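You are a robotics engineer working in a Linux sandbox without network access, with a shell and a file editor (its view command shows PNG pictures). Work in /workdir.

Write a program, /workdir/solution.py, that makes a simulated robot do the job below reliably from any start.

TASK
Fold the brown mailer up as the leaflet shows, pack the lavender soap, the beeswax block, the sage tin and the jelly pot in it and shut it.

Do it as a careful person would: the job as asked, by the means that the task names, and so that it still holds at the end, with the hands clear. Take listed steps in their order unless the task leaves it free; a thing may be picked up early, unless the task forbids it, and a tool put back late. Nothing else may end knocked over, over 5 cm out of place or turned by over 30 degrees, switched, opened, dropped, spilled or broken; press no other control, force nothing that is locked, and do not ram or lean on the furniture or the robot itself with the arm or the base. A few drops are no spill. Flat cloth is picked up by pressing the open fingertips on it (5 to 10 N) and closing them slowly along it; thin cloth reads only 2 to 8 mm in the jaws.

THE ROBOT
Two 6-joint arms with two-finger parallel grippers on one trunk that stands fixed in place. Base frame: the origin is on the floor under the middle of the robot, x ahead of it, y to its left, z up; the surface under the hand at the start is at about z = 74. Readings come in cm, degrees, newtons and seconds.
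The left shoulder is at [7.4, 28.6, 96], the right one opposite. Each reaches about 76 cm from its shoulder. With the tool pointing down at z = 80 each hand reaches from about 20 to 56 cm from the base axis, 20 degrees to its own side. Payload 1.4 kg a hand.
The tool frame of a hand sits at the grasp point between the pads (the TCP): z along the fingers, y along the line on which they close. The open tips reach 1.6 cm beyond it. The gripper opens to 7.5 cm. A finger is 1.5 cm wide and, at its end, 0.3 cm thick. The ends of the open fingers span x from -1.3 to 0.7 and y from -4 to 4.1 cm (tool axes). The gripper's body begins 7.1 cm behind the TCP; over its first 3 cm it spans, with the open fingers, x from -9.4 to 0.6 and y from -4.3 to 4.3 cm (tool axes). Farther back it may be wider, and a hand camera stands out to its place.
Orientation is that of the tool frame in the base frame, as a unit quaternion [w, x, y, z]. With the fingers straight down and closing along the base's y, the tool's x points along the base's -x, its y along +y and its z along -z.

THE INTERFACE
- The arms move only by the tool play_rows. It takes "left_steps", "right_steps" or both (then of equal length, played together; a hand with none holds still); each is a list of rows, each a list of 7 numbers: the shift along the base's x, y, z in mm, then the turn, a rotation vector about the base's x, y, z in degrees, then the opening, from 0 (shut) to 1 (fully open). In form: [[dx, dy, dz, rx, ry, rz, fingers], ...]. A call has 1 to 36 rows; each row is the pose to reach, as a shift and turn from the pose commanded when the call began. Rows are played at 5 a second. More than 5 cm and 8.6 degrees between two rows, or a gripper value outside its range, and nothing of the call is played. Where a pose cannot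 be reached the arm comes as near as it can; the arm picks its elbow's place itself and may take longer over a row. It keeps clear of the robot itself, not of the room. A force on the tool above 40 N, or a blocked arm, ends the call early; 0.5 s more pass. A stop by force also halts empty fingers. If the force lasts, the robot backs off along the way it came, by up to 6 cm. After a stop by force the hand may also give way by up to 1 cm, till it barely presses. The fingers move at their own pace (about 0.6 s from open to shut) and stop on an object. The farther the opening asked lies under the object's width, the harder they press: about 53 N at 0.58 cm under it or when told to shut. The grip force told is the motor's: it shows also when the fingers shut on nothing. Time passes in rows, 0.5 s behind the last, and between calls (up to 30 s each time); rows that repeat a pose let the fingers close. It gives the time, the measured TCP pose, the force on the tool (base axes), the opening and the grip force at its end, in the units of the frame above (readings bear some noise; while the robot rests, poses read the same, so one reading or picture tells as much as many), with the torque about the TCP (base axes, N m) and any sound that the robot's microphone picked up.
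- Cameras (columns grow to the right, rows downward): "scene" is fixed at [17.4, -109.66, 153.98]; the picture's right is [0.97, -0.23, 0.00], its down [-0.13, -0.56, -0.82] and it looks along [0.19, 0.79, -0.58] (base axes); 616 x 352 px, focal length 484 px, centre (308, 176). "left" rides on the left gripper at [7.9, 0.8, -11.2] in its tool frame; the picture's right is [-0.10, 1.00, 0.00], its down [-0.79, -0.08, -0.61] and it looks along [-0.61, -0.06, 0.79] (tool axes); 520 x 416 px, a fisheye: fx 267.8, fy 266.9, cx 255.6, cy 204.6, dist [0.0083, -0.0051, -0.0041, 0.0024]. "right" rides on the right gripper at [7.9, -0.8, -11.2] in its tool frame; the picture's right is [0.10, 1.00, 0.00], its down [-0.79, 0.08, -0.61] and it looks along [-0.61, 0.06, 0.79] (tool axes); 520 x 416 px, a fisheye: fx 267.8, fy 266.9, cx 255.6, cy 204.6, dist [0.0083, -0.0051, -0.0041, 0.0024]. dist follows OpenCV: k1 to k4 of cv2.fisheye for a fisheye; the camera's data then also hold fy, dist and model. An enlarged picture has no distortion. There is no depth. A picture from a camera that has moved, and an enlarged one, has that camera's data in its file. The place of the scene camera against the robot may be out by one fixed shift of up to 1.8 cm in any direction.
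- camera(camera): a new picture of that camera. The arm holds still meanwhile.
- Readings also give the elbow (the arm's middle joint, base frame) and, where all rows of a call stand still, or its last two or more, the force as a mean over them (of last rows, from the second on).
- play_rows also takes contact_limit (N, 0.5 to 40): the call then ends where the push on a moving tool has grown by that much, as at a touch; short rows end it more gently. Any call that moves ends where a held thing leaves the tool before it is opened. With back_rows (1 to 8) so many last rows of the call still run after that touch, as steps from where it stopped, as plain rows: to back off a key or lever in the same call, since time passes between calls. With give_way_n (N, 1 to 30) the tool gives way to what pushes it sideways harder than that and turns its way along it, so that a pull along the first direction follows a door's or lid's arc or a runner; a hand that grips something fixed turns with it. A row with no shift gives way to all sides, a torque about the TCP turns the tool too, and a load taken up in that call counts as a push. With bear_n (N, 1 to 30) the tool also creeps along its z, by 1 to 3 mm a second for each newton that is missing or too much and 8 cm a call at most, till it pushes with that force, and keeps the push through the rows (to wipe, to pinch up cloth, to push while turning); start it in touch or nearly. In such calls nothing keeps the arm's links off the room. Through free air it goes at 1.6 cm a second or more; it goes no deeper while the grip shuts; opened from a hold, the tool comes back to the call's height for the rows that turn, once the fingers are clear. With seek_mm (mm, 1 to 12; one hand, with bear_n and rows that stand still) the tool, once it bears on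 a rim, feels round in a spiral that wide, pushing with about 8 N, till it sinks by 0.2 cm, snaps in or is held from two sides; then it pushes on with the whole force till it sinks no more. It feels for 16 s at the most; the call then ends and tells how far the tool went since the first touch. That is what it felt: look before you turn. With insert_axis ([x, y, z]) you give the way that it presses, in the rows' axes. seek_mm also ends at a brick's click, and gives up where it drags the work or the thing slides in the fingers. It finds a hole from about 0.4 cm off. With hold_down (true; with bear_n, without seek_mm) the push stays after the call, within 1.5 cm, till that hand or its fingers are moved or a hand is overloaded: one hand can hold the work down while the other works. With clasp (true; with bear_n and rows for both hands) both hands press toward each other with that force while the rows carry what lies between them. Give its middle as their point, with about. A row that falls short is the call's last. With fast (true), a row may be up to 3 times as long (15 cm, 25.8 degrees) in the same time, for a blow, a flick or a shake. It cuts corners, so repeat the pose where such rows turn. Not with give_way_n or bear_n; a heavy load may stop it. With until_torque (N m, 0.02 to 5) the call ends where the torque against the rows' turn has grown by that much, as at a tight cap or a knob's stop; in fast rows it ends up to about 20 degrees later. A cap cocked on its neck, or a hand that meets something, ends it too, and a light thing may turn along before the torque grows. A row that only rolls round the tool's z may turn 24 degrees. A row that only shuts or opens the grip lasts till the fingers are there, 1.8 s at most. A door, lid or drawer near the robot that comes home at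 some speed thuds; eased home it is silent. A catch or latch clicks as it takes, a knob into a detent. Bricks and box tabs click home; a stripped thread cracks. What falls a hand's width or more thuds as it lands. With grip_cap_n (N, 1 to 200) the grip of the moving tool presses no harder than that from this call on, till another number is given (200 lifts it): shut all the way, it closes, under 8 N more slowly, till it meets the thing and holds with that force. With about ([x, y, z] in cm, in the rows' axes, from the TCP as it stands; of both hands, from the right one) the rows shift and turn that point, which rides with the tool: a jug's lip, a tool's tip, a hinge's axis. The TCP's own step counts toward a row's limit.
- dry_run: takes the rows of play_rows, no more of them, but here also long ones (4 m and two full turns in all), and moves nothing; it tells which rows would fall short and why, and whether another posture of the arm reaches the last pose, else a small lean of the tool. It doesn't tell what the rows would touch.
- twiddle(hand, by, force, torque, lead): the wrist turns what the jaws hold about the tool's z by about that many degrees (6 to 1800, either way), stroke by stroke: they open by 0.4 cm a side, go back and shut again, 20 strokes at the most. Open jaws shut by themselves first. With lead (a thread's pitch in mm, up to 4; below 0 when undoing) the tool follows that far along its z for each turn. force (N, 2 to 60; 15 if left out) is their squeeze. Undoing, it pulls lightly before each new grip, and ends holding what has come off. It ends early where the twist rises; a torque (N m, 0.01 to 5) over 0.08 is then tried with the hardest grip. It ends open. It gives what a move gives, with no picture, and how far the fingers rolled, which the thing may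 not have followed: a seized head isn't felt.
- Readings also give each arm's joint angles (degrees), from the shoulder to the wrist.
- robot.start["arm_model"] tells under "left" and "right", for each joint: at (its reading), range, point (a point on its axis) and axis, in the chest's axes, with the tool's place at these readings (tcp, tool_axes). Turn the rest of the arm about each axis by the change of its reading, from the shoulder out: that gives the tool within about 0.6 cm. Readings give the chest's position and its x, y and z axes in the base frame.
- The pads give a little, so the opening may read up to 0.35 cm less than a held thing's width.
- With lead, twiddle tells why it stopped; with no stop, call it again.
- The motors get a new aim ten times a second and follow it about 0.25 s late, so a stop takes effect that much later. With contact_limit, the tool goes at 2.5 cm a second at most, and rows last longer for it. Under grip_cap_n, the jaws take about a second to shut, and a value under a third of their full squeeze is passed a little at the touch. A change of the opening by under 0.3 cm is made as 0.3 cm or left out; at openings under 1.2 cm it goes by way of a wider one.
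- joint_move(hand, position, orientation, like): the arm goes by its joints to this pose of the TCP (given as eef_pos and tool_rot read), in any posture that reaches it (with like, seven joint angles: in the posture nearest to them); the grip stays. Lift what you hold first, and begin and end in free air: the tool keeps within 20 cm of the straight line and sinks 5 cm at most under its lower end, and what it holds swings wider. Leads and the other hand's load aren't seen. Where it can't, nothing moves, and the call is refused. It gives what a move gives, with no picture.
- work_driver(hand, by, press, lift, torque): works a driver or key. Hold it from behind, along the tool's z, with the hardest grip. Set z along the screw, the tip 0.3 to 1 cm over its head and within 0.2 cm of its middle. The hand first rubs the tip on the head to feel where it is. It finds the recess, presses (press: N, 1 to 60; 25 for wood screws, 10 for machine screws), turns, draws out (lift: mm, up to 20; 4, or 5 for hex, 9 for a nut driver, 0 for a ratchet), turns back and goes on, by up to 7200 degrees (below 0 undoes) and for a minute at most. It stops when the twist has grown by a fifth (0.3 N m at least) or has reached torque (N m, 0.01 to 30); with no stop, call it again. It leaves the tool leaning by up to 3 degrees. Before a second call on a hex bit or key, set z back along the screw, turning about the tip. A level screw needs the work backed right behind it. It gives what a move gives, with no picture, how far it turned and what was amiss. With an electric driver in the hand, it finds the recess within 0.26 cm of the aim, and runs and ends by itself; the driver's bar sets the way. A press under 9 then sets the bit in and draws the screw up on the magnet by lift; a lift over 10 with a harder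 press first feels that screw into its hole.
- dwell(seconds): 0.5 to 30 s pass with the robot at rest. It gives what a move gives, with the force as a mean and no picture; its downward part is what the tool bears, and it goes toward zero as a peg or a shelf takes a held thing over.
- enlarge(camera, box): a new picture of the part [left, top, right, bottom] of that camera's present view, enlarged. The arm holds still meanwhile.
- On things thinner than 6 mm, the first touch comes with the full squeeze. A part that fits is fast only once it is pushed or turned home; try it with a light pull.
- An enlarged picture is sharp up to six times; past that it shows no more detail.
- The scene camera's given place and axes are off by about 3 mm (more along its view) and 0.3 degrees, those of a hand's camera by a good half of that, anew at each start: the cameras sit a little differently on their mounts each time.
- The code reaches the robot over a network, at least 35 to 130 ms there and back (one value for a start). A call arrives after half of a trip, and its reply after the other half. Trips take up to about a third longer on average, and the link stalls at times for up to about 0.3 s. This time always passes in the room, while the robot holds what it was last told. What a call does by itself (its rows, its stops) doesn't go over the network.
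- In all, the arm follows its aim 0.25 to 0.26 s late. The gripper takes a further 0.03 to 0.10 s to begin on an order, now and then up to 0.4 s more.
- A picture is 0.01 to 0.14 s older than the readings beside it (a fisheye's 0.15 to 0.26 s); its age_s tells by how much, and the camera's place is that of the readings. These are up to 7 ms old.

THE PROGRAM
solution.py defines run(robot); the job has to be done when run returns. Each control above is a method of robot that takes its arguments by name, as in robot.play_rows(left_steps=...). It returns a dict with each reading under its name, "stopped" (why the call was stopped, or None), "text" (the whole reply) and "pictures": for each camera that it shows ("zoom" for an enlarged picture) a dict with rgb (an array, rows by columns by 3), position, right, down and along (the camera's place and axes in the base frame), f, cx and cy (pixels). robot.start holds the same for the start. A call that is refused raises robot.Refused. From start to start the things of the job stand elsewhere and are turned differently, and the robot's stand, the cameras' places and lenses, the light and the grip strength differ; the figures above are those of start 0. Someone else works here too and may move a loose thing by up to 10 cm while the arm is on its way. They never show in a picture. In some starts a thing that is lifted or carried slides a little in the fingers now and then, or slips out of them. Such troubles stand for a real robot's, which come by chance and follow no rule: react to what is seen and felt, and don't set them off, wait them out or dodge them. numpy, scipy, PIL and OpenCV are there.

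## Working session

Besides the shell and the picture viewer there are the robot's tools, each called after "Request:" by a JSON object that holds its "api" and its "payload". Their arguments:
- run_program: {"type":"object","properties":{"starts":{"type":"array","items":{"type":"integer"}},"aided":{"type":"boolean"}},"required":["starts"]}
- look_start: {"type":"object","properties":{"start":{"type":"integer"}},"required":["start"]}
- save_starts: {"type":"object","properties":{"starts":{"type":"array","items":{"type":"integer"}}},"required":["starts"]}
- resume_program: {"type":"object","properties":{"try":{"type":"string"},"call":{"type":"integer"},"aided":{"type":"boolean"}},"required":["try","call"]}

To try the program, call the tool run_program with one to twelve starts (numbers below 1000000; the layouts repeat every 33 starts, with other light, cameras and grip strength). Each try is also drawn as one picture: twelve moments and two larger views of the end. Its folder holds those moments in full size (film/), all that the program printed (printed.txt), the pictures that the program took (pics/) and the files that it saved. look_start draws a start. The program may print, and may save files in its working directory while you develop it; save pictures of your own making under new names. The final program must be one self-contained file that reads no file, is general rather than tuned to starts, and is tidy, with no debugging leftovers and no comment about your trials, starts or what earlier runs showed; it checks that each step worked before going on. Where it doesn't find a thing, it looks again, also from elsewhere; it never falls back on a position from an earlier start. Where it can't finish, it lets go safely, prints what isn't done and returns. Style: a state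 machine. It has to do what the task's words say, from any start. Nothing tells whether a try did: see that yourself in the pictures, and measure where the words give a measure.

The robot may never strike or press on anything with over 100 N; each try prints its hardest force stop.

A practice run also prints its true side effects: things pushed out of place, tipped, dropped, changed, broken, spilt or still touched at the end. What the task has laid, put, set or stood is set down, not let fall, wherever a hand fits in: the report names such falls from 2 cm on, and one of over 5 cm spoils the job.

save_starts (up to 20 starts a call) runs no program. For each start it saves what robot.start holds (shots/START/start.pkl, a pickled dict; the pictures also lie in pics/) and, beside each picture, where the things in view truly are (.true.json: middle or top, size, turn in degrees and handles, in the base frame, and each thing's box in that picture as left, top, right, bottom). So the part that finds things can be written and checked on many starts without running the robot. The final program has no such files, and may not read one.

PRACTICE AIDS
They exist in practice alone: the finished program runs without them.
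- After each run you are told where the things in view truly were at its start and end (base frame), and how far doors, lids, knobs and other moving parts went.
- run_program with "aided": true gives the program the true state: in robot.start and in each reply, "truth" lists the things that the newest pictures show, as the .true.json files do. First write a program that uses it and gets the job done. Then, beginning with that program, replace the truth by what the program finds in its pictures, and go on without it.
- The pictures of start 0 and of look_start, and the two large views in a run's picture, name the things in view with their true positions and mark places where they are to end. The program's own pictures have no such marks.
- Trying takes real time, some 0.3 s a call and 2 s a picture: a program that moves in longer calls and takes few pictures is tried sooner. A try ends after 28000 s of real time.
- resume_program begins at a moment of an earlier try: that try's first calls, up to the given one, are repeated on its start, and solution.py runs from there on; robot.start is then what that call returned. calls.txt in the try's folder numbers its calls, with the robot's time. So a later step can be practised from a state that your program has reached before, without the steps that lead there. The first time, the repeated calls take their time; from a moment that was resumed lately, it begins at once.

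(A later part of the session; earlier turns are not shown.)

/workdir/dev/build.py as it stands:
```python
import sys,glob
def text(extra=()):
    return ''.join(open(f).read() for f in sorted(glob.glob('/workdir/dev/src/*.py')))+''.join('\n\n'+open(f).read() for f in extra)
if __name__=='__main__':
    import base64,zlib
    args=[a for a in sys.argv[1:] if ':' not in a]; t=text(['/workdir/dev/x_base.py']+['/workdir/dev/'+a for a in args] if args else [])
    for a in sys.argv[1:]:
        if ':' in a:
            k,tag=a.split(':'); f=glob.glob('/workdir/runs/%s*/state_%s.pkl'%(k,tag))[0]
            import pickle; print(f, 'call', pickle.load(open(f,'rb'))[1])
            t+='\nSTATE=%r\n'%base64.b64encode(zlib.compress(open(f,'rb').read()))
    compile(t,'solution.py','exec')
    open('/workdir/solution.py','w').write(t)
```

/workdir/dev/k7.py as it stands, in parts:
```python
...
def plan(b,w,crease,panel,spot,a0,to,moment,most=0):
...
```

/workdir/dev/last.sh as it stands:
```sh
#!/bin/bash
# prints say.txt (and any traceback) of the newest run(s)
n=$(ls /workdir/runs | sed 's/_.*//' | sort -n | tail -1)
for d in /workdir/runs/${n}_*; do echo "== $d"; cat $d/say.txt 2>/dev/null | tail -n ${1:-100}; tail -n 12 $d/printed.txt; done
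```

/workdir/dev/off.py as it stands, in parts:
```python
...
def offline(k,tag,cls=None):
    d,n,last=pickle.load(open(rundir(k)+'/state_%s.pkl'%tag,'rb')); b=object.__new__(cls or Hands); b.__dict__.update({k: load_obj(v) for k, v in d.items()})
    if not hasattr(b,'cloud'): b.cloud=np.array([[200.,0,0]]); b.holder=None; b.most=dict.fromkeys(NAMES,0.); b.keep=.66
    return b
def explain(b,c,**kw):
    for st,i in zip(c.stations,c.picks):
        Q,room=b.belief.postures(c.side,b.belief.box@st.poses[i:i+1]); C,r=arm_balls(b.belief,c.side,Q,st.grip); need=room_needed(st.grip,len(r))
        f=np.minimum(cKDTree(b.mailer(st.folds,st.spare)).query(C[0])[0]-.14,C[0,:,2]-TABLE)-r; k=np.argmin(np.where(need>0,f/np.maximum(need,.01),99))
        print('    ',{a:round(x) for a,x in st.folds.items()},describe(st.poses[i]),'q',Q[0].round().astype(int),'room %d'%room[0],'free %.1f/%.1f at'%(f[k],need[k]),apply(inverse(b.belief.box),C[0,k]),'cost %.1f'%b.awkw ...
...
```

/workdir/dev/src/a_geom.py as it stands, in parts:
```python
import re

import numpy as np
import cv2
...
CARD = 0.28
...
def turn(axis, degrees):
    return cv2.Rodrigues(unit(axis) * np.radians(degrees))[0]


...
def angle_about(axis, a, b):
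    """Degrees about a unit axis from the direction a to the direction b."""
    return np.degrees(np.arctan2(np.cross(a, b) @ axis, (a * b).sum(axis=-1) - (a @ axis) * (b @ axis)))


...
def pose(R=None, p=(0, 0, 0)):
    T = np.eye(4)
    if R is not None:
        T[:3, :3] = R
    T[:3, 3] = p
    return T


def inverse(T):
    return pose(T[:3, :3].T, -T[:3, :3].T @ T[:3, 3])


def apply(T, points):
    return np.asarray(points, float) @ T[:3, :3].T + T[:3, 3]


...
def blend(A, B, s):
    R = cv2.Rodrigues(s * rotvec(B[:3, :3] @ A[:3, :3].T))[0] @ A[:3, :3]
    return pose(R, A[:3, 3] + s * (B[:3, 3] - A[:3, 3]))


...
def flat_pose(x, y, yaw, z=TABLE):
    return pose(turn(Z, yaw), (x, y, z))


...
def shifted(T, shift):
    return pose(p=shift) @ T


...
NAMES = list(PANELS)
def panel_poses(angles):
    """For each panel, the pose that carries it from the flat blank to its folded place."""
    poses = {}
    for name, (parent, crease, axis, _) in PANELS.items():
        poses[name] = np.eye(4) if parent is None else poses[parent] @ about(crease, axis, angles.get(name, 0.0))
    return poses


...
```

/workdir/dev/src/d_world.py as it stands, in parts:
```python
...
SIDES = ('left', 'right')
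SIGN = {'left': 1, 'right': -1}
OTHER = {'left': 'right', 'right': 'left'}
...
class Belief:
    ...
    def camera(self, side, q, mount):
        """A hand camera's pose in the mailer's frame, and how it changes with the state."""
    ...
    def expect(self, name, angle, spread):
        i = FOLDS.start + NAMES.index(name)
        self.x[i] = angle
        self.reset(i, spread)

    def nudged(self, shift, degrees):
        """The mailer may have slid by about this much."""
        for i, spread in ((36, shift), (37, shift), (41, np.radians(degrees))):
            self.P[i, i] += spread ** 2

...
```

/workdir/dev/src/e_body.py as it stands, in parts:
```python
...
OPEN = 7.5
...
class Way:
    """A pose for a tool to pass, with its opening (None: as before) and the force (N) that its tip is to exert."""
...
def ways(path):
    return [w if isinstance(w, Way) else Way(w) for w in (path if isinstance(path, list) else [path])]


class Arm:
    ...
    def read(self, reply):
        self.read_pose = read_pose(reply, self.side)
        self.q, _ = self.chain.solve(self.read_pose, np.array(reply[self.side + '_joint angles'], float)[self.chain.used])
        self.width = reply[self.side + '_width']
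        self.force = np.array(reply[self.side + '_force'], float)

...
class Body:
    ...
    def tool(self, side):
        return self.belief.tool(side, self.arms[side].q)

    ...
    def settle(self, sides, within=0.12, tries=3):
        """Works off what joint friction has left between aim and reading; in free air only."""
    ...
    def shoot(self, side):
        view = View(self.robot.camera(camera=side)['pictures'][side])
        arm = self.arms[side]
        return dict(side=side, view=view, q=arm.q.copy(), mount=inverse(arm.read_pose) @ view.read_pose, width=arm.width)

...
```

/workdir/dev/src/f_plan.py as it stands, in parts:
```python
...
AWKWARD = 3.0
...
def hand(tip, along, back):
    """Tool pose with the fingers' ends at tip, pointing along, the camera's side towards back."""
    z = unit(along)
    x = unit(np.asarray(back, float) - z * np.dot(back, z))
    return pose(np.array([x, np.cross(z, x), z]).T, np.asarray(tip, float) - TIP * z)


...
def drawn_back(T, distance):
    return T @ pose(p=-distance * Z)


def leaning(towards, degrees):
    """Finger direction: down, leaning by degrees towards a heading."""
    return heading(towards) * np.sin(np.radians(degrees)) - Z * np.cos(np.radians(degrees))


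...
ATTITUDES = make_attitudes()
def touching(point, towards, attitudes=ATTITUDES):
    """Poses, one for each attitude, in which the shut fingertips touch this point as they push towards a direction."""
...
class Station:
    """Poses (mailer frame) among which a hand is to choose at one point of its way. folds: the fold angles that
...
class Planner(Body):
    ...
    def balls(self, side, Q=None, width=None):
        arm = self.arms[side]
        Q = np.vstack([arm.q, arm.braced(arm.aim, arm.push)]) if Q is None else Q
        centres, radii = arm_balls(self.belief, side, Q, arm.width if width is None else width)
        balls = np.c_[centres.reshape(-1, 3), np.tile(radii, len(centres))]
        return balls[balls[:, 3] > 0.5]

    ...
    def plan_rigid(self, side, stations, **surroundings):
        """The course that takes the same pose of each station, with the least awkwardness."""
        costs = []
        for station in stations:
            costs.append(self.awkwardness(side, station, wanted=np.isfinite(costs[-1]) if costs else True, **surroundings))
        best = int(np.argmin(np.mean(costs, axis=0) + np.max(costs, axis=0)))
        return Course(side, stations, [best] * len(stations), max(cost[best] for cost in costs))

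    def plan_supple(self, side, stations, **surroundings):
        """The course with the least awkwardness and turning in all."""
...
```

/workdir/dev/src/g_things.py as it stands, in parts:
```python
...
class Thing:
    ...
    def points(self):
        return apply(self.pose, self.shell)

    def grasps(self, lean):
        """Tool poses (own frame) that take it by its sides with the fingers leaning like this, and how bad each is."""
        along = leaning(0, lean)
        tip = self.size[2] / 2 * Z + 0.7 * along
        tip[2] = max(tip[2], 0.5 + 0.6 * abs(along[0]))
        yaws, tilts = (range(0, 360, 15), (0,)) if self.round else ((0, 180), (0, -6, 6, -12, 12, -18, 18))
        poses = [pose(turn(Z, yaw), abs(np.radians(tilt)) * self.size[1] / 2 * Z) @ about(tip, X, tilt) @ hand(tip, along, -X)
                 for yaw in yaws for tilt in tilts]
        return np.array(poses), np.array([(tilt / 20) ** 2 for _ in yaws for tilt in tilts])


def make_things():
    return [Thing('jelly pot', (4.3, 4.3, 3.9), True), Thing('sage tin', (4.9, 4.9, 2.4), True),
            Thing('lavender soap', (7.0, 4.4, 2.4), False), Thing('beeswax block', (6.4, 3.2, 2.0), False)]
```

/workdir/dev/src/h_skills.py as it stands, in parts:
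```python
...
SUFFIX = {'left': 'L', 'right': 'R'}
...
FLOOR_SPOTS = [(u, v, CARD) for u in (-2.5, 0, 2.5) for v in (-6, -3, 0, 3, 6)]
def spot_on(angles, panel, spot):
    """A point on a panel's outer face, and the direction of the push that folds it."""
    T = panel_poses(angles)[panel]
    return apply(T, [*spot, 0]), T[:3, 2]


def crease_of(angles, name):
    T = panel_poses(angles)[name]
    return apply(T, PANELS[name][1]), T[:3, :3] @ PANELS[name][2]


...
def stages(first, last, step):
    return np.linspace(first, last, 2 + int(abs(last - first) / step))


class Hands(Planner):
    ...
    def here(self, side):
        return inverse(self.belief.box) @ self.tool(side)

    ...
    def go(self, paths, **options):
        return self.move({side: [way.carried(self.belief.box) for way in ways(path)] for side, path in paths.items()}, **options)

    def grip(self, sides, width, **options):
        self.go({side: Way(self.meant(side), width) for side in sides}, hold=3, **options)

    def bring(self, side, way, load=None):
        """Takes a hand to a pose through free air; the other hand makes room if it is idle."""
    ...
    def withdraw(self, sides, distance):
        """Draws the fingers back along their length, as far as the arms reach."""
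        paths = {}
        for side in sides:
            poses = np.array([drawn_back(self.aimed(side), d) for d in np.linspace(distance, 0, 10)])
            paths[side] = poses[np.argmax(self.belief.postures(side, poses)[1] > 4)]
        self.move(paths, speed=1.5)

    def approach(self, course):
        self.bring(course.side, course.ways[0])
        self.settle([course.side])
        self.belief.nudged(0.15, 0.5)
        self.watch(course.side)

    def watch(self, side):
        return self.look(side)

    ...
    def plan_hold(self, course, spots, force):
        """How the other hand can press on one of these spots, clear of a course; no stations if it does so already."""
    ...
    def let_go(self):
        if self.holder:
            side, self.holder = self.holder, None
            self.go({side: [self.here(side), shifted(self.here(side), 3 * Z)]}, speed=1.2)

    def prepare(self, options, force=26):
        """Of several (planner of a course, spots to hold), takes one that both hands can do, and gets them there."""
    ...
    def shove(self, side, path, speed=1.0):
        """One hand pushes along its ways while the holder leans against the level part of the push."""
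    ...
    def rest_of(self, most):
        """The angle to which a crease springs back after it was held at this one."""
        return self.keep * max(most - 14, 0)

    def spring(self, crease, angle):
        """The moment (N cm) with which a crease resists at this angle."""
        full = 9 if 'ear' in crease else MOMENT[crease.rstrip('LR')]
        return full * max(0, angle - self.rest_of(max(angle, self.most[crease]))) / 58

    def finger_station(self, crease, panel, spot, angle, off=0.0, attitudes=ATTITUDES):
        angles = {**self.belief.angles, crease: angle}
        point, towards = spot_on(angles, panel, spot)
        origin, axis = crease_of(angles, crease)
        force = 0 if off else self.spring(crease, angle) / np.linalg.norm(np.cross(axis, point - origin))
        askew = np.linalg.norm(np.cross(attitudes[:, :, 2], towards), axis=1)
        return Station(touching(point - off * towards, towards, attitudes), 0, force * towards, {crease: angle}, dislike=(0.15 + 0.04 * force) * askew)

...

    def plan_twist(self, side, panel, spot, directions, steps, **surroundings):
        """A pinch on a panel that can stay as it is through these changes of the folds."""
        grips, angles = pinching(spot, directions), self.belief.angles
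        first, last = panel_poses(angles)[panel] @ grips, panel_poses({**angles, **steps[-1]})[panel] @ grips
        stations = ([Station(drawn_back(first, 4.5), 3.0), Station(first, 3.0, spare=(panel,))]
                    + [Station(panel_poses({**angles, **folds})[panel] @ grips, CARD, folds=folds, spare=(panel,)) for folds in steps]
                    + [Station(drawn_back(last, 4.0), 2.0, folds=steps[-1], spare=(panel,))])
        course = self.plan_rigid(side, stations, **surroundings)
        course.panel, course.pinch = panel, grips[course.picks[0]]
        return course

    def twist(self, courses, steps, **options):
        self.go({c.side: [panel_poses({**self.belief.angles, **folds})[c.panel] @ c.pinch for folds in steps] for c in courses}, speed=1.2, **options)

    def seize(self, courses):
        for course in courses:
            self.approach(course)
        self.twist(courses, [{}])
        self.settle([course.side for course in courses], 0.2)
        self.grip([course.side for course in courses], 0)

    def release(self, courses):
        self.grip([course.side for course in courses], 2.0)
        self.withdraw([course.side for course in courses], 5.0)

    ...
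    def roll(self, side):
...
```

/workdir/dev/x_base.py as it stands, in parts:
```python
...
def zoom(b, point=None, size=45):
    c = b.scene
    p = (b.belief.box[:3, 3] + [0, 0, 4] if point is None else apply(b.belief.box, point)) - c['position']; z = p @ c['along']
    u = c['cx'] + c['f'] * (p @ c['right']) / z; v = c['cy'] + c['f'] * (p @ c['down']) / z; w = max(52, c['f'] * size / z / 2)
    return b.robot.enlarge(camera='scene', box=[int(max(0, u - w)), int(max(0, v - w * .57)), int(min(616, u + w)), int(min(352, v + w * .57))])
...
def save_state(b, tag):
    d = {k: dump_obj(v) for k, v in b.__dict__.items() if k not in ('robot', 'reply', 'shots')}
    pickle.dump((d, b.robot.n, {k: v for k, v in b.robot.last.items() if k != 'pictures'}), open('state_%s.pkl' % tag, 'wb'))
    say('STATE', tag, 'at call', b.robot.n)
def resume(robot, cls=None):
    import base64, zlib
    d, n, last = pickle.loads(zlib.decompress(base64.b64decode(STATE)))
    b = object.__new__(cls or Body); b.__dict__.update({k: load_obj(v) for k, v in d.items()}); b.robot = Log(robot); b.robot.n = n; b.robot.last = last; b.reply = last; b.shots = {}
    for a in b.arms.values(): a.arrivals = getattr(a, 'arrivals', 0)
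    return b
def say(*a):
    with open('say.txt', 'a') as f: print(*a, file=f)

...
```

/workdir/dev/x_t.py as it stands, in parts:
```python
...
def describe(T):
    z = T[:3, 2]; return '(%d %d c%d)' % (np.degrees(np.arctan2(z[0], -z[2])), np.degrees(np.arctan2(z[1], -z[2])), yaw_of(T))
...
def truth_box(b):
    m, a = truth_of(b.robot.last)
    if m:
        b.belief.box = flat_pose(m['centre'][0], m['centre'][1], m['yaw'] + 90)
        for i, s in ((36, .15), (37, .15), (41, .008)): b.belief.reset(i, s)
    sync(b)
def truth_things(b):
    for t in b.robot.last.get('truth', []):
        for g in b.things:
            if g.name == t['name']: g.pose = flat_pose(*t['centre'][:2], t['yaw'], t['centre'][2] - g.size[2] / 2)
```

```bash
cd /workdir/dev; python3 - <<'E'
s=open('src/h_skills.py').read()
a=s.index('    def finger_station('); z=s.index('    def plan_twist(')
s=s[:a]+'''    def finger_station(self, touch, folds, off=0.0, attitudes=ATTITUDES):
        """A fingertip on a spot, or off cm before it. touch: (crease that it works, panel, spot)."""
        crease, panel, spot = touch
        angles = {**self.belief.angles, **folds}
        point, towards = spot_on(angles, panel, spot)
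        origin, axis = crease_of(angles, crease)
        force = 0 if off else self.spring(crease, angles[crease]) / np.linalg.norm(np.cross(axis, point - origin))
        askew = np.linalg.norm(np.cross(attitudes[:, :, 2], towards), axis=1)
        return Station(touching(point - off * towards, towards, attitudes), 0, force * towards, folds, dislike=(0.15 + 0.04 * force) * askew)

    def plan_push(self, side, touch, marks, off=1.2, **surroundings):
        """A fingertip's course through these folds."""
        before = self.finger_station(touch, marks[0], off)
        stations = [Station(drawn_back(before.poses, 4.0), folds=marks[0]), before] + [self.finger_station(touch, folds) for folds in marks]
        course = self.plan_supple(side, stations, **surroundings)
        course.touch, course.marks = touch, marks
        return course

    def push_way(self, course, k, folds=None, off=0.0):
        """The way at mark k of a push (k need not be whole), by what is known now."""
        i = min(int(k), len(course.marks) - 2)
        attitude = blend(course.ways[i + 2].T, course.ways[i + 3].T, k - i)[None, :3, :3]
        return self.finger_station(course.touch, folds or course.marks[k], off, attitude).way(0)

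    def bend(self, crease, touches, to, dwell=0, off=1.2):
        """Pushes a crease round to an angle with a fingertip. touches: (hand, panel, spot on it, spots to hold)."""
        angles = stages(self.belief.angles[crease], to, 24)
        course = self.prepare([(partial(self.plan_push, side, (crease, panel, spot), [{crease: a} for a in angles], off), holds)
                               for side, panel, spot, holds in touches])
        side = course.side

        def way(angle, off=0.0):
            return self.push_way(course, np.interp(angle, angles, range(len(angles))), {crease: angle}, off)

        self.go({side: way(angles[0], off)}, speed=1.2)
        self.shove(side, [way(a) for a in stages(angles[0], to, 12)])
        aim = to
        for _ in range(3):
            folded = {**self.belief.angles, crease: to}
            point, towards = spot_on(folded, *course.touch[1:])
            origin, axis = crease_of(folded, crease)
            contact = self.tip(side) + np.abs(towards @ self.here(side)[:3, :2]) @ (0.6, 0.3) * towards
            got = to + angle_about(axis, point - origin, contact - origin)
            if got > to - 3:
                break
            aim += min(1.2 * (to - got), 12)
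            self.shove(side, [way(aim)])
        if dwell:
            self.robot.dwell(seconds=dwell)
        self.most[crease] = max(self.most[crease], got - 2 - (0 if dwell else 0.12 * got))
        rest = min(self.rest_of(self.most[crease]), got)
        self.shove(side, [way(a) for a in stages(to, rest - 3, 12)[1:]] + [way(rest - 3, off)], speed=1.2)
        self.withdraw([side], 4.5)
        self.belief.expect(crease, rest, 7)
        self.belief.nudged(0.3, 1)
        self.watch(side)

'''+s[z:]
s+='''
    # shutting

    def between_hands(self):
        return apply(self.belief.box, [(u, 0, z) for u in range(-30, 20) for z in range(0, 50, 2)])

    def plan_wings(self):
        steps = [{'wingL': a, 'wingR': a} for a in (33, 66, 100, 55)]
        return [self.plan_twist(side, 'wing' + SUFFIX[side], (20.3, 12.4 * SIGN[side]), SIGN[side] * np.arange(225, 290, 10), steps,
                                cloud=self.between_hands()) for side in SIDES]

    def crease_wings(self):
        courses = self.plan_wings()
        self.let_go()
        self.seize(courses)
        first = self.belief.angles
        self.twist(courses, [{w: first[w] + s * (100 - first[w]) for w in ('wingL', 'wingR')} for s in np.linspace(0, 1, 8)])
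        self.robot.dwell(seconds=3)
        self.twist(courses, [{'wingL': a, 'wingR': a} for a in (85, 70, 55)])
        self.release(courses)
        for name in ('wingL', 'wingR'):
            self.most[name] = 95
            self.belief.expect(name, 52, 6)

    def plan_tuck(self):
        angles = self.belief.angles
        lid = 88 - angles['back'] - 8
        for to in (96, 88, 80):
            steps = [{'lid': lid, 'tuck': a} for a in (to / 3, to * 2 / 3, to)] + [{'tuck': 0.55 * to}]
            course = min((self.plan_twist(side, 'tuck', (27.6, 5.0 * SIGN[side]), SIGN[side] * np.arange(180, 260, 10), steps)
                          for side in SIDES), key=lambda course: course.cost)
            if course.cost < 1.5:
                break
        return course, lid, to

    def crease_tuck(self):
        course, lid, to = self.plan_tuck()
        self.seize([course])
        first = self.belief.angles
        self.twist([course], [{'lid': first['lid'] + min(2 * s, 1) * (lid - first['lid']), 'tuck': first['tuck'] + s * (to - first['tuck'])}
                              for s in np.linspace(0, 1, 8)], push=-4 * Z)
        self.robot.dwell(seconds=15)
        self.twist([course], [{'lid': lid, 'tuck': 0.8 * to}, {'tuck': 0.55 * to}])
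        self.release([course])
        self.most['tuck'] = to - 4
        self.belief.expect('tuck', self.rest_of(to - 4), 6)

    def plan_clasp(self):
        angles, courses = self.belief.angles, []
        for side in SIDES:
            wing = 'wing' + SUFFIX[side]
            marks = ([{wing: a} for a in (angles[wing], (angles[wing] + 100) / 2, 100)]
                     + [{wing: a, 'lid': lid} for a, lid in ((100, 14), (100, 28), (96, 40), (95, 52))])
            courses.append(self.plan_push(side, (wing, wing, (20.6, 12.3 * SIGN[side])), marks, cloud=self.between_hands()))
        return courses

    def lead_wings_in(self):
        """A fingertip on each wing holds it in, and the two draw the lid down till the side walls take the wings over."""
        courses = self.plan_clasp()
        for course in courses:
            self.approach(course)
        self.go({c.side: self.push_way(c, 0, off=1.2) for c in courses}, speed=1.2)
        self.go({c.side: [self.push_way(c, k) for k in range(3)] for c in courses}, speed=0.6)
        paths = {c.side: [self.push_way(c, k) for k in range(3, 7)] for c in courses}
        for path in paths.values():
            for way in path:
                way.push[2] -= 2.0
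        self.go(paths, speed=0.6)
        self.robot.dwell(seconds=8)
        self.go({c.side: self.push_way(c, 6, off=1.5) for c in courses}, speed=0.6)
        self.withdraw(SIDES, 4)
        self.belief.expect('lid', 46, 7)
        for name in ('wingL', 'wingR'):
            self.belief.expect(name, 88, 1.5)

    def plan_tuck_in(self, side):
        lid, tuck = self.belief.angles['lid'], self.belief.angles['tuck']
        marks = [{'lid': lid + s * (55 - lid), 'tuck': tuck + s * (116 - tuck)} for s in np.linspace(0, 1, 5)]
        marks += [{'lid': a, 'tuck': b} for a, b in ((61, 117), (66, 115), (70, 110))]
        return self.plan_push(side, ('tuck', 'tuck', (27.6, 1.5 * SIGN[side])), marks)

    def lid_root(self):
        return [tuple(spot_on(self.belief.angles, 'lid', (13.7, v))[0]) for v in (-5, -2.5, 0, 2.5, 5)]

    # the goods

    def plan_carry(self, thing, places, sides=SIDES):
        """Hand, grasp and set-down for a thing: (cost, hand, tool pose at the grasp, tool pose at the set-down)."""
        best, width, box = (np.inf,), thing.size[1], self.belief.box
        for side in sides:
            for lean in (20, 30, 10, 40, 0, 48, -10):
                grasps, dislike = thing.grasps(lean)
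                poses = inverse(box) @ thing.pose @ grasps
                take = self.plan_rigid(side, [Station(poses, min(width + 2.4, OPEN), dislike=dislike), Station(shifted(poses, 3.5 * Z), min(width + 2.4, OPEN))])
                if take.cost >= min(best[0], AWKWARD):
                    continue
                grasp = grasps[take.picks[0]]
                held = thing.held(lean)
                settings, dislike = thing.settings()
                poses = (np.array(places)[:, None] @ settings @ held).reshape(-1, 4, 4)
                dislike = np.tile(dislike, len(places))
                put = self.plan_rigid(side, [Station(poses, width + 0.7, dislike=dislike), Station(shifted(poses, 4 * Z), width + 0.7)])
                cost = max(take.cost, put.cost) + 0.3 * min(take.cost, put.cost)
                if cost < best[0]:
                    best = cost, take, put, held
        return best
'''
s=s.replace('''    def twist(self, courses, steps, **options):
        self.go({c.side: [panel_poses({**self.belief.angles, **folds})[c.panel] @ c.pinch for folds in steps] for c in courses}, speed=1.2, **options)''','''    def twist(self, courses, steps, push=(0, 0, 0)):
        self.go({c.side: [Way(panel_poses({**self.belief.angles, **folds})[c.panel] @ c.pinch, None, push) for folds in steps]
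                 for c in courses}, speed=1.2)''')
open('src/h_skills.py','w').write(s)
s=open('src/a_geom.py').read().replace("import re\n","import re\nfrom functools import partial\n"); open('src/a_geom.py','w').write(s)
s=open('src/g_things.py').read()
a=s.index('    def grasps('); z=s.index('def make_things')
s=s[:a]+'''    def held(self, lean):
        """The tool's pose (own frame) as it holds the thing by its sides, the fingers leaning like this."""
        along = leaning(0, lean)
        tip = self.size[2] / 2 * Z + 0.7 * along
        tip[2] = max(tip[2], 0.5 + 0.6 * abs(along[0]))
        return hand(tip, along, -X)

    def settings(self):
        """The ways in which it can be taken up or set down, turned and a little tilted, and how bad each is."""
        yaws = range(0, 360, 15 if self.round else 180)
        tilts = [(X, 0)] + [(X, a * s) for a in (6, 12, 17) for s in (1, -1)] + [(Y, 8), (Y, -8)]
        poses = [pose(turn(Z, yaw) @ turn(axis, tilt), abs(np.radians(tilt)) * (self.size[1::-1] @ axis[:2]) / 2 * Z)
                 for yaw in yaws for axis, tilt in tilts]
        return np.array(poses), np.array([(tilt / 20) ** 2 for _ in yaws for _, tilt in tilts])


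'''+s[z:]
open('src/g_things.py','w').write(s)
s=open('src/h_skills.py').read()
a=s.index('    def plan_carry(')
s=s[:a]+'''    def plan_setting(self, side, thing, lean, places, width):
        """How a hand is to stand at a thing that lies at one of these places."""
        settings, dislike = thing.settings()
        poses = (np.array(places)[:, None] @ settings @ thing.held(lean)).reshape(-1, 4, 4)
        return self.plan_rigid(side, [Station(poses, width, dislike=np.tile(dislike, len(places))), Station(shifted(poses, 4 * Z), width)])
'''
open('src/h_skills.py','w').write(s)
E
cat > o1.py <<'E'
from off import *
b=offline(58,'c'); b.belief.box=flat_pose(43.5,0,0)
def setA(**k):
    for n,v in k.items(): b.belief.expect(n,v,1)
for x in (41,43.5):
  print('x',x); b.belief.box=flat_pose(x,0,0)
  setA(back=87,front=88,outerL=90,topL=90,innerL=90,outerR=90,topR=90,innerR=90,wingL=0,wingR=0,lid=0,tuck=0)
  b.plan_wings(); setA(wingL=52,wingR=52); b.most.update(wingL=95,wingR=95,tuck=88)
  c,l,t=b.plan_tuck(); print(l,t); setA(tuck=48)
  cs=b.plan_clasp()
  if x>43: explain(b,cs[0])
  setA(lid=47,wingL=88,wingR=88)
  c=b.plan_tuck_in('left'); b.plan_hold(c,b.lid_root(),12)
  if x>43: explain(b,c)
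E
python3 o1.py
```

```text
x 41
   plan plan_twist<plan_wings< l 160.8 0s (-3 -75 c101) (68 -61 c150) [ 6.9 15.2 15. ]
   plan plan_twist<plan_wings< r 1.8 0s (-3 45 c-92) (36 28 c-146) [  7.  -14.5  16.3]
   plan plan_twist<<genexpr><p l 40.6 0s (-3 -60 c-84) (49 -69 c-142) [ 7.3  7.5 23. ]
   plan plan_twist<<genexpr><p r 40.5 0s (-3 60 c84) (49 69 c142) [ 7.3 -7.5 23. ]
   plan plan_twist<<genexpr><p l 0.2 0s (-3 -40 c92) (45 -50 c59) [ 7.4  6.9 23.8]
   plan plan_twist<<genexpr><p r 0.2 0s (-3 40 c-92) (45 50 c-59) [ 7.4 -6.9 23.8]
-7.0 88
   plan plan_push<plan_clasp<< l 0.1 1s (36 -69 c142) (36 -69 c142) [ 4.  15.8 16. ]
   plan plan_push<plan_clasp<< r 0.1 1s (36 69 c-142) (36 69 c-142) [  4.  -15.8  16. ]
   plan plan_push<plan_tuck_in l 0.3 1s (40 0 c132) (59 0 c120) [-7.7  1.5 19.7]
   plan plan_hold<<module> r 0.7 1s (-5 29 c122) (-5 29 c122) [ 5.7 -5.   7.8]
x 43.5
   plan plan_twist<plan_wings< l 82.6 0s (-3 -75 c101) (68 -61 c150) [ 6.9 15.2 15. ]
   plan plan_twist<plan_wings< r 1.8 0s (-3 55 c-94) (46 37 c-147) [  7.  -14.8  15.9]
   plan plan_twist<<genexpr><p l 35.4 0s (-3 -50 c-86) (49 -61 c-132) [ 7.4  7.2 23.4]
   plan plan_twist<<genexpr><p r 14.7 0s (-3 40 c87) (49 52 c122) [ 7.4 -6.9 23.8]
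   plan plan_twist<<genexpr><p l 0.2 0s (-3 -50 c93) (45 -59 c49) [ 7.4  7.2 23.4]
   plan plan_twist<<genexpr><p r 0.2 0s (-3 50 c-93) (45 59 c-49) [ 7.4 -7.2 23.4]
-7.0 88
   plan plan_push<plan_clasp<< l 0.1 1s (36 -69 c142) (36 -69 c142) [ 4.  15.8 16. ]
   plan plan_push<plan_clasp<< r 0.1 1s (36 69 c-142) (36 69 c-142) [  4.  -15.8  16. ]
     {'wingL': 52} (36 -69 c142) q [ -2  21 115   6  23 -40] room 21 free 11.0/1.3 at [-1.8 29.4 13.2] cost 0.0
     {'wingL': 52} (36 -69 c142) q [  3  24 117  -7  27 -30] room 24 free 4.2/0.8 at [ 2.7 17.1 17.3] cost 0.1
     {'wingL': 52} (36 -69 c142) q [  5  23 119 -11  28 -28] room 25 free 0.7/0.3 at [ 4.2 12.2 16.7] cost 0.1
     {'wingL': 76} (36 -69 c142) q [  7  21 122 -14  29 -25] room 27 free 0.9/0.3 at [ 3.4 11.  16.7] cost 0.1
     {'wingL': 100} (36 -69 c142) q [ 10  21 123 -18  31 -22] room 28 free 3.4/1.0 at [ 2.6 12.2 22. ] cost 0.1
     {'wingL': 100, 'lid': 14} (36 -69 c142) q [ 10  20 128 -23  31 -21] room 29 free 3.1/1.0 at [ 0.7 12.2 21. ] cost 0.1
     {'wingL': 100, 'lid': 28} (36 -69 c142) q [ 10  20 134 -28  32 -20] room 29 free 0.8/0.3 at [-0.4  9.5 14.3] cost 0.1
     {'wingL': 96, 'lid': 40} (36 -69 c142) q [ 10  21 137 -33  32 -20] room 29 free 1.6/0.5 at [-1.7 10.7 14.5] cost 0.1
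     {'wingL': 95, 'lid': 52} (36 -69 c142) q [ 10  24 139 -38  32 -20] room 29 free 2.1/0.8 at [-2.6 11.7 14.4] cost 0.1
   plan plan_push<plan_tuck_in l 0.2 1s (50 0 c180) (70 0 c180) [-8.2  1.5 19.2]
   plan plan_hold<<module> r 0.3 1s (-10 17 c98) (-10 17 c98) [ 5.7 -5.   7.6]
     {'lid': 47, 'tuck': 48} (50 0 c180) q [ 60   6 114  25 131  48] room 47 free 11.7/1.2 at [-14.9   0.4  25.5] cost 0.0
     {'lid': 47, 'tuck': 48} (50 0 c180) q [ 55  11 115  16 128  43] room 49 free 6.2/0.9 at [-10.3   2.7  21.7] cost 0.1
     {'lid': 47, 'tuck': 48} (50 0 c180) q [ 55  12 117  13 128  43] room 49 free 1.9/0.4 at [-7.5  1.  17.4] cost 0.1
     {'lid': 49, 'tuck': 65} (50 0 c180) q [ 56  13 119  10 128  43] room 49 free 4.7/0.8 at [-9.6  0.5 18.1] cost 0.1
     {'lid': 51, 'tuck': 82} (50 0 c180) q [ 55  15 120   6 128  43] room 49 free 6.0/1.0 at [-6.2  0.5 20.5] cost 0.1
     {'lid': 53, 'tuck': 99} (59 0 c180) q [ 58  17 129 -13 136  39] room 41 free 1.3/0.3 at [-5.1  1.2 13.5] cost 0.0
     {'lid': 55, 'tuck': 116} (70 0 c180) q [ 60  23 136 -36 144  31] room 34 free 5.4/1.3 at [-18.6   1.5   7.6] cost 0.1
     {'lid': 61, 'tuck': 117} (70 0 c180) q [ 61  25 136 -38 144  32] room 33 free 4.3/1.3 at [-19.    1.5   6.5] cost 0.1
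     {'lid': 66, 'tuck': 115} (70 0 c180) q [ 61  26 137 -40 145  32] room 33 free 3.4/1.3 at [-19.3   1.5   5.6] cost 0.2
     {'lid': 70, 'tuck': 110} (70 0 c180) q [ 62  28 137 -42 145  33] room 32 free 2.6/1.3 at [-19.7   1.5   4.8] cost 0.2
```

```bash
cd /workdir/dev; python3 - <<'E'
s=open('src/h_skills.py').read()
a=s.index('    def plan_wings('); z=s.index('    def plan_tuck(')
s=s[:a]+'''    def crease_wing(self, side):
        wing = 'wing' + SUFFIX[side]
        self.bend(wing, [(side, wing, (u, 12.2 * SIGN[side]), FLOOR_SPOTS) for u in (17.5, 19.5)], 100, dwell=3)

'''+s[z:]
s=s.replace("for to in (96, 88, 80):","for to in (92, 86, 80):")
a=s.index('    def plan_setting(')
s=s[:a]+'''    def plan_setting(self, side, thing, lean, places, width, heights):
        """How a hand is to stand at a thing that lies at one of these places, and above it."""
        settings, dislike = thing.settings()
        poses = (np.array(places)[:, None] @ settings @ thing.held(lean)).reshape(-1, 4, 4)
        return self.plan_rigid(side, [Station(poses, width, dislike=np.tile(dislike, len(places)))]
                               + [Station(shifted(poses, z * Z), width) for z in heights])

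    def plan_take(self, side, thing, lean):
        return self.plan_setting(side, thing, lean, [inverse(self.belief.box) @ thing.pose], min(thing.size[1] + 2.6, OPEN), (4,))

    def plan_put(self, side, thing, lean, places):
        return self.plan_setting(side, thing, lean, places, thing.size[1] + 0.7, (3.5, 7.2))

    def plan_carry(self, thing, places):
        """The hand and the lean of its fingers with which a thing gets to one of these places best, and the cost."""
        best = np.inf, None, None
        for side in sorted(SIDES, key=lambda side: -SIGN[side] * thing.pose[1, 3]):
            for lean in (25, 35, 15, 45, 0):
                take = self.plan_take(side, thing, lean).cost
                if take < min(best[0], AWKWARD):
                    put = self.plan_put(side, thing, lean, places).cost
                    best = min(best, (max(take, put) + 0.3 * min(take, put), side, lean), key=lambda plan: plan[0])
                if best[0] < 0.7:
                    return best
        return best

    def take_up(self, side, thing, lean):
        down, above = self.plan_take(side, thing, lean).ways
        self.bring(side, above)
        self.settle([side])
        self.go({side: down}, speed=1.2)
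        self.settle([side], 0.2)
        self.grip([side], 0, grip_cap_n=25)
        self.go({side: shifted(down.T, 3 * Z)}, speed=1.2)

    def set_down(self, side, thing, lean, places):
        down, _, above = self.plan_put(side, thing, lean, places).ways
        self.bring(side, Way(above.T), load=thing.load(lean))
        self.settle([side])
        self.watch(side)
        self.go({side: shifted(down.T, 1.0 * Z)}, speed=1.2)
        self.settle([side])
        self.go({side: shifted(down.T, -0.15 * Z)}, speed=0.5)
        self.grip([side], down.grip)
        thing.pose = self.tool(side) @ inverse(thing.held(lean))
        self.go({side: above}, speed=1.2, grip_cap_n=200)
'''
open('src/h_skills.py','w').write(s)
s=open('src/g_things.py').read()
s=s.replace('''    def settings(self):''','''    def load(self, lean):
        """Balls (tool frame) that fill it as it is held."""
        radius = self.size[2] / 2 + 0.3
        reach = np.maximum(self.size[:2] / 2 - 0.7 * radius, 0)
        centres = [(x * reach[0], y * reach[1], self.size[2] / 2) for x in (-1, 0, 1) for y in (-1, 1)]
        return np.c_[apply(inverse(self.held(lean)), centres), np.full(6, radius)]

    def settings(self):''')
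open('src/g_things.py','w').write(s)
E
cat > o2.py <<'E'
from off import *
b=offline(58,'c'); b.belief.box=flat_pose(43.5,0,0)
def setA(**k):
    for n,v in k.items(): b.belief.expect(n,v,1)
setA(back=87,front=88,outerL=90,topL=90,innerL=90,outerR=90,topR=90,innerR=90,wingL=52,wingR=52,lid=0,tuck=0)
T={t.name.split()[1]:t for t in make_things()}
import off; off.say=lambda *a:None
def layout(L):
    cloud=[np.array([[200.,0,0]])]; out=[]
    for n,side,u,v in L:
        t=T[n]; b.cloud=np.vstack(cloud); P=flat_pose(u,v,0,CARD); r=[]
        for lean in (0,15,25,35,45):
            c=b.plan_put(side,t,lean,[P]); r.append('%.1f%s'%(c.cost,describe(c.ways[0].T)))
        print(n,side,u,v,*r); t.pose=b.belief.box@P; cloud.append(t.points())
    print()
layout([('pot','right',2.7,0.6),('tin','left',-1.9,0.6),('soap','right',0.4,-5.3),('block','left',0.4,5.9)])
layout([('pot','right',2.7,-5),('soap','right',0.4,0.7),('block','left',0.4,5.8),('tin','left',-1.9,-5)])
layout([('pot','right',2.7,5),('tin','left',-1.9,5),('soap','right',0.4,-5.2),('block','left',0.4,-.2)])
E
time python3 o2.py
```

```text
pot right 2.7 0.6 0.5(11 3 c-74) 0.9(17 15 c-85) 0.9(22 21 c-97) 0.3(43 0 c180) 0.1(45 0 c180)
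tin left -1.9 0.6 33.1(10 -6 c-120) 0.2(23 0 c180) 0.1(25 0 c180) 0.2(27 0 c180) 1.7(37 0 c180)
soap right 0.4 -5.3 516.8(8 0 c180) 21.4(23 0 c180) 2.8(25 -6 c-177) 1.6(35 -12 c-171) 7.6(45 -6 c-174)
block left 0.4 5.9 1277.7(0 -6 c180) 29.6(23 0 c180) 6.5(25 6 c177) 2.1(35 12 c171) 11.6(45 12 c168)

pot right 2.7 -5 0.8(17 0 c-90) 0.5(12 15 c-86) 0.8(22 21 c-97) 0.9(32 25 c-108) 0.5(45 -12 c-168)
soap right 0.4 0.7 334.9(8 0 c180) 2.8(23 0 c180) 0.2(33 0 c180) 0.1(35 0 c180) 0.2(37 0 c180)
block left 0.4 5.8 1256.1(0 -6 c180) 25.6(23 0 c180) 6.8(25 6 c177) 4.0(35 12 c171) 7.5(45 12 c168)
tin left -1.9 -5 88.9(0 -8 c89) 4.4(19 -12 c-160) 4.1(19 -18 c152) 2.4(19 -33 c143) 19.4(27 -43 c151)

pot right 2.7 5 3.3(14 8 c-60) 2.0(12 19 c-70) 1.7(17 25 c-82) 0.9(42 13 c-165) 0.5(45 12 c168)
tin left -1.9 5 15.5(12 12 c135) 2.0(19 12 c160) 0.4(25 12 c174) 1.0(32 25 c-176) 7.3(36 38 c-166)
soap right 0.4 -5.2 523.9(8 0 c180) 13.4(23 0 c180) 2.0(25 -6 c-177) 0.5(35 -12 c-171) 1.6(45 -12 c-168)
block left 0.4 -0.2 1662.9(0 -17 c180) 7.2(23 0 c180) 0.6(33 0 c180) 0.5(35 0 c180) 0.7(37 0 c180)

real	0m2.246s
user	0m2.415s
sys	0m0.028s
```

```bash
cd /workdir/dev; cat > x_a.py <<'E'
def upgrade(b):
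    b.cloud = np.array([[200., 0, 0]]); b.holder = 'left'; b.most = dict.fromkeys(NAMES, 0.); b.keep = .66; b.things = make_things()
    b.most.update(front=146, back=141, wingL=70, outerL=80)
def clouds(b, without=None):
    b.cloud = np.vstack([[[200., 0, 0]]] + [t.points() for t in b.things if t.pose is not None and t is not without])
def press_top(b, w):
    s = SIGN[w]; P = touching(np.array([0, 9.3 * s, 6.7]), -Z, UPRIGHT)
    c = b.plan_rigid(w, [Station(shifted(P, 2 * Z), dislike=3 * (1 + P[:, 2, 2])), Station(P, push=-20 * Z)], others=b.balls(OTHER[w]))
    b.approach(c)
    for f in (5, 12, 20, 30): b.go({w: Way(c.ways[1].T, 0, -f * Z)}, speed=.7, hold=2)
    b.go({w: [c.ways[1].T, c.ways[0].T]})
def run(robot):
    b = resume(robot, Hands); upgrade(b); truth_box(b); truth_things(b); clouds(b)
    press_top(b, 'right'); truth_box(b)
    b.crease_wing('right'); truth_box(b)
    c = b.prepare([(partial(b.plan_twist, 'left', 'wingL', (20.3, 12.4), np.arange(225, 290, 10), [{'wingL': a} for a in (5, -30, 0)]), FLOOR_SPOTS)])
    b.seize([c]); b.twist([c], [{'wingL': a} for a in (20, 5, -10, -20, -30)]); b.robot.dwell(seconds=2); b.twist([c], [{'wingL': a} for a in (-15, 0)]); b.release([c]); truth_box(b)
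    save_state(b, 'a')
    b.roll('left'); zoom(b); press_top(b, 'left'); truth_box(b)
    b.crease_wing('left'); truth_box(b); zoom(b)
    save_state(b, 'b')
    b.let_go()
    for t, (u, v) in zip(b.things, ((2.7, 5.1), (-1.9, 5.1), (.4, -5.3), (.4, -.2))):
        b.robot.camera(camera='scene'); truth_things(b); clouds(b, t); P = [flat_pose(u, v, 0, CARD)]
        cost, side, lean = b.plan_carry(t, P); say(t.name, cost, side, lean)
        b.take_up(side, t, lean); b.shoot(side); b.set_down(side, t, lean, P); b.shoot(side)
    save_state(b, 'c')
E
python3 build.py x_t.py x_a.py 058:c
```

```text
/workdir/runs/058_start15/state_c.pkl call 419
```

Request:
{"api": "resume_program", "payload": {"try": "058_start15", "call": 419, "aided": true}}

```text
start 15: the program crashed; ended at 870 s after 20 calls; force stops 0; side effects: gift box is still touched; picture: runs/059_start15/film.png
truly, at the start (base frame, cm): brown mailer middle [34.4, 0.3, 74.1], turned -90.0 degrees; lavender soap middle [55.4, -23.8, 75.2], turned -66.0 degrees; brown mailer inside top [34.8, 0.3, 74.3], turned -90.0 degrees; beeswax block middle [42.8, 37.0, 75.0], turned -31.0 degrees; sage tin middle [64.9, 20.8, 75.2], turned 13.0 degrees; jelly pot middle [63.5, -21.9, 75.9], turned -15.0 degrees; brown mailer left outer wall middle [34.3, 13.3, 74.1], turned to 0.0 degrees (shut 90.0, open 0.0); brown mailer right outer wall middle [34.5, -12.7, 74.1], turned to 0.0 degrees (shut 90.0, open 0.0); brown mailer left wall top middle [34.3, 16.8, 74.1], turned to 0.0 degrees (shut 90.0, open 0.0); brown mailer left front ear middle [25.2, 12.5, 74.1], turned to -0.0 degrees (shut 90.0, open 0.0); brown mailer right wall top middle [34.5, -16.1, 74.1], turned to 0.0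 degrees (shut 90.0, open 0.0); brown mailer right front ear middle [25.3, -12.0, 74.1], turned to -0.0 degrees (shut 90.0, open 0.0); brown mailer left inner wall middle [34.3, 20.3, 74.1], turned to 0.0 degrees (shut 90.0, open 0.0); brown mailer right inner wall middle [34.6, -19.6, 74.1], turned to 0.0 degrees (shut 90.0, open 0.0); brown mailer right back ear middle [43.7, -11.8, 74.1], turned to 0.0 degrees (shut 90.0, open 0.0); brown mailer front wall middle [25.1, 0.3, 74.1], turned to 0.0 degrees (shut 90.0, open 0.0)
truly, at the end (base frame, cm): brown mailer middle [43.2, 0.0, 74.1], turned -91.0 degrees; lavender soap middle [55.4, -23.8, 75.2], turned -66.0 degrees; brown mailer inside top [43.6, -0.1, 74.3], turned -91.0 degrees; beeswax block middle [42.8, 37.0, 75.0], turned -31.0 degrees; sage tin middle [64.9, 20.8, 75.2], turned 13.0 degrees; jelly pot middle [64.5, -22.3, 75.9], turned -22.0 degrees; brown mailer left front ear middle [39.9, 9.3, 77.2], turned to 94.7 degrees (shut 90.0, open 0.0); brown mailer right lid wing middle [48.6, -11.2, 86.5], turned to 3.1 degrees (shut 90.0, open 0.0); brown mailer front wall middle [37.0, 0.1, 77.3], turned to 88.3 degrees (shut 90.0, open 0.0); brown mailer left outer wall middle [43.4, 12.3, 76.1], turned to 38.6 degrees (shut 90.0, open 0.0); brown mailer left back ear middle [46.7, 9.3, 77.1], turned to 91.7 degrees (shut 90.0, open 0.0); brown mailer left wall top middle [43.5, 15.0, 78.3], turned to 1.1 degrees (shut 90.0, open 0.0); brown mailer back wall middle [49.3, -0.2, 77.3], turned to 91.2 degrees (shut 90.0, open 0.0); brown mailer right wall top middle [43.1, -9.6, 80.4], turned to 92.4 degrees (shut 90.0, open 0.0); brown mailer left inner wall middle [43.5, 17.6, 80.5], turned to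 1.2 degrees (shut 90.0, open 0.0); brown mailer right back ear middle [46.4, -9.6, 77.1], turned to 89.6 degrees (shut 90.0, open 0.0)
truly, parts that move: brown mailer left outer wall turns from 90 (shut) to 0 (open) degrees: 0 at the start, 0 to 40.1 on the way, 38.6 at the end; brown mailer right outer wall turns from 90 (shut) to 0 (open) degrees: 0 at the start, 0 to 90.5 on the way, 89.6 at the end; brown mailer left wall top turns from 90 (shut) to 0 (open) degrees: 0 at the start, 0 to 1.3 on the way, 1.1 at the end; brown mailer left front ear turns from 90 (shut) to 0 (open) degrees: -0 at the start, -0 to 94.8 on the way, 94.7 at the end; brown mailer right wall top turns from 90 (shut) to 0 (open) degrees: 0 at the start, 0 to 95.9 on the way, 92.4 at the end; brown mailer right front ear turns from 90 (shut) to 0 (open) degrees: -0 at the start, -13.3 to 156.2 on the way, 89.5 at the end; brown mailer left inner wall turns from 90 (shut) to 0 (open) degrees: 0 at the start, 0 to 1.4 on the way, 1.2 at the end; brown mailer right inner wall turns from 90 (shut) to 0 (open) degrees: 0 at the start, 0 to 106.8 on the way, 86.8 at the end
Traceback (most recent call last):
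  File "solution.py", line 1695, in run
    c = b.prepare([(partial(b.plan_twist, 'left', 'wingL', (20.3, 12.4), np.arange(225, 290, 10), [{'wingL': a} for a in (5, -30, 0)]), FLOOR_SPOTS)])
  File "solution.py", line 1304, in prepare
    raise Trouble('the hands find no room')
<run_path>.Trouble: the hands find no room
```

```bash
cd /workdir/dev; ./last.sh 130 | cut -c1-200
```

```text
== /workdir/runs/059_start15
   plan press_top<run<<module> r 0.4 0s (23 20 c138) (23 20 c138) [ 0.  -9.3  8.9]
#420 TRAVEL right True BOX 44.3 0.3 6 t0 frontearL 95 topR 75 front 88 outerL 39 innerR 104 outerR 90 backearL 92 frontearR 90 backearR 90 SOAP [  8.5 -25.1   1.2] t0 BLOCK [ 2.3 36.7  1. ] t0 TIN [22
   #422 look r 0.74 [44.3  0.1] 6.0 
#423 press_top<run<<module> r[-1.4 -9.3 6.7] lag[1.4 0. 0.2] F[-1 -1 8] w0.0 | topR 81 innerR 98 heard: click, click
#424 press_top<run<<module> r[-1.5 -9.4 6.4] lag[1.5 0.1 0.5] F[-2 -1 14] w0.0 | topR 87 innerR 92
#425 press_top<run<<module> r[-2. -9.5 5.9] lag[2. 0.2 1.] F[0 1 21] w0.0 | topR 93 innerR 88
#426 press_top<run<<module> r[-2.3 -9.6 5.3] lag[2.3 0.2 1.6] F[1 0 28] w0.0 | 
#427 press_top<run<<module> r[-0.7 -9.2 7.7] lag[0.7 -0.1 1.2] F[0 1 -1] w0.0 | 
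   plan plan_push<bend<crease_ r 0.3 1s (14 59 c154) (14 59 c154) [  8.6 -15.7  13.3]
#428 TRAVEL right True back 88 wingL 36
   #432 look r 0.7 [44.   0.5] 4.8 
#433 bend<crease_wing<run r[9.1 -12.5 11.7] lag[-0.1 0.2 -0.1] F[0 -1 1] w0.0 | 
#434 bend<crease_wing r[4.7 -8.9 12.2] lag[-1.2 0.3 -0.4] F[6 -4 -1] w0.0 | BOX 43.5 0.1 1 t0 wingR 13 lid 9 back 91
#435 bend<crease_wing r[4.8 -8.6 12.2] lag[-1.2 0.5 -0.5] F[5 -4 0] w0.0 | 
#437 bend<crease_wing r[5.3 -12.2 11.8] lag[-0. -0.1 -0.2] F[-4 1 1] w0.0 | BOX 43.2 0.0 -1 t0 wingR 3
#438 withdraw<bend<crease_w r[4.7 -16.1 13.7] lag[-0. -0. 0.1] F[0 0 -1] w0.0 | 
   #439 look r 0.38 [43.1 -0.4] 2.9 wingR 56~7(3)
   plan plan_twist<run<<module l inf 0s (33 -40 c-57) (3 -45 c-93) [ 2.1 13.4 16.1]
Traceback (most recent call last):
  File "solution.py", line 1695, in run
    c = b.prepare([(partial(b.plan_twist, 'left', 'wingL', (20.3, 12.4), np.arange(225, 290, 10), [{'wingL': a} for a in (5, -30, 0)]), FLOOR_SPOTS)])
  File "solution.py", line 1304, in prepare
    raise Trouble('the hands find no room')
<run_path>.Trouble: the hands find no room
```

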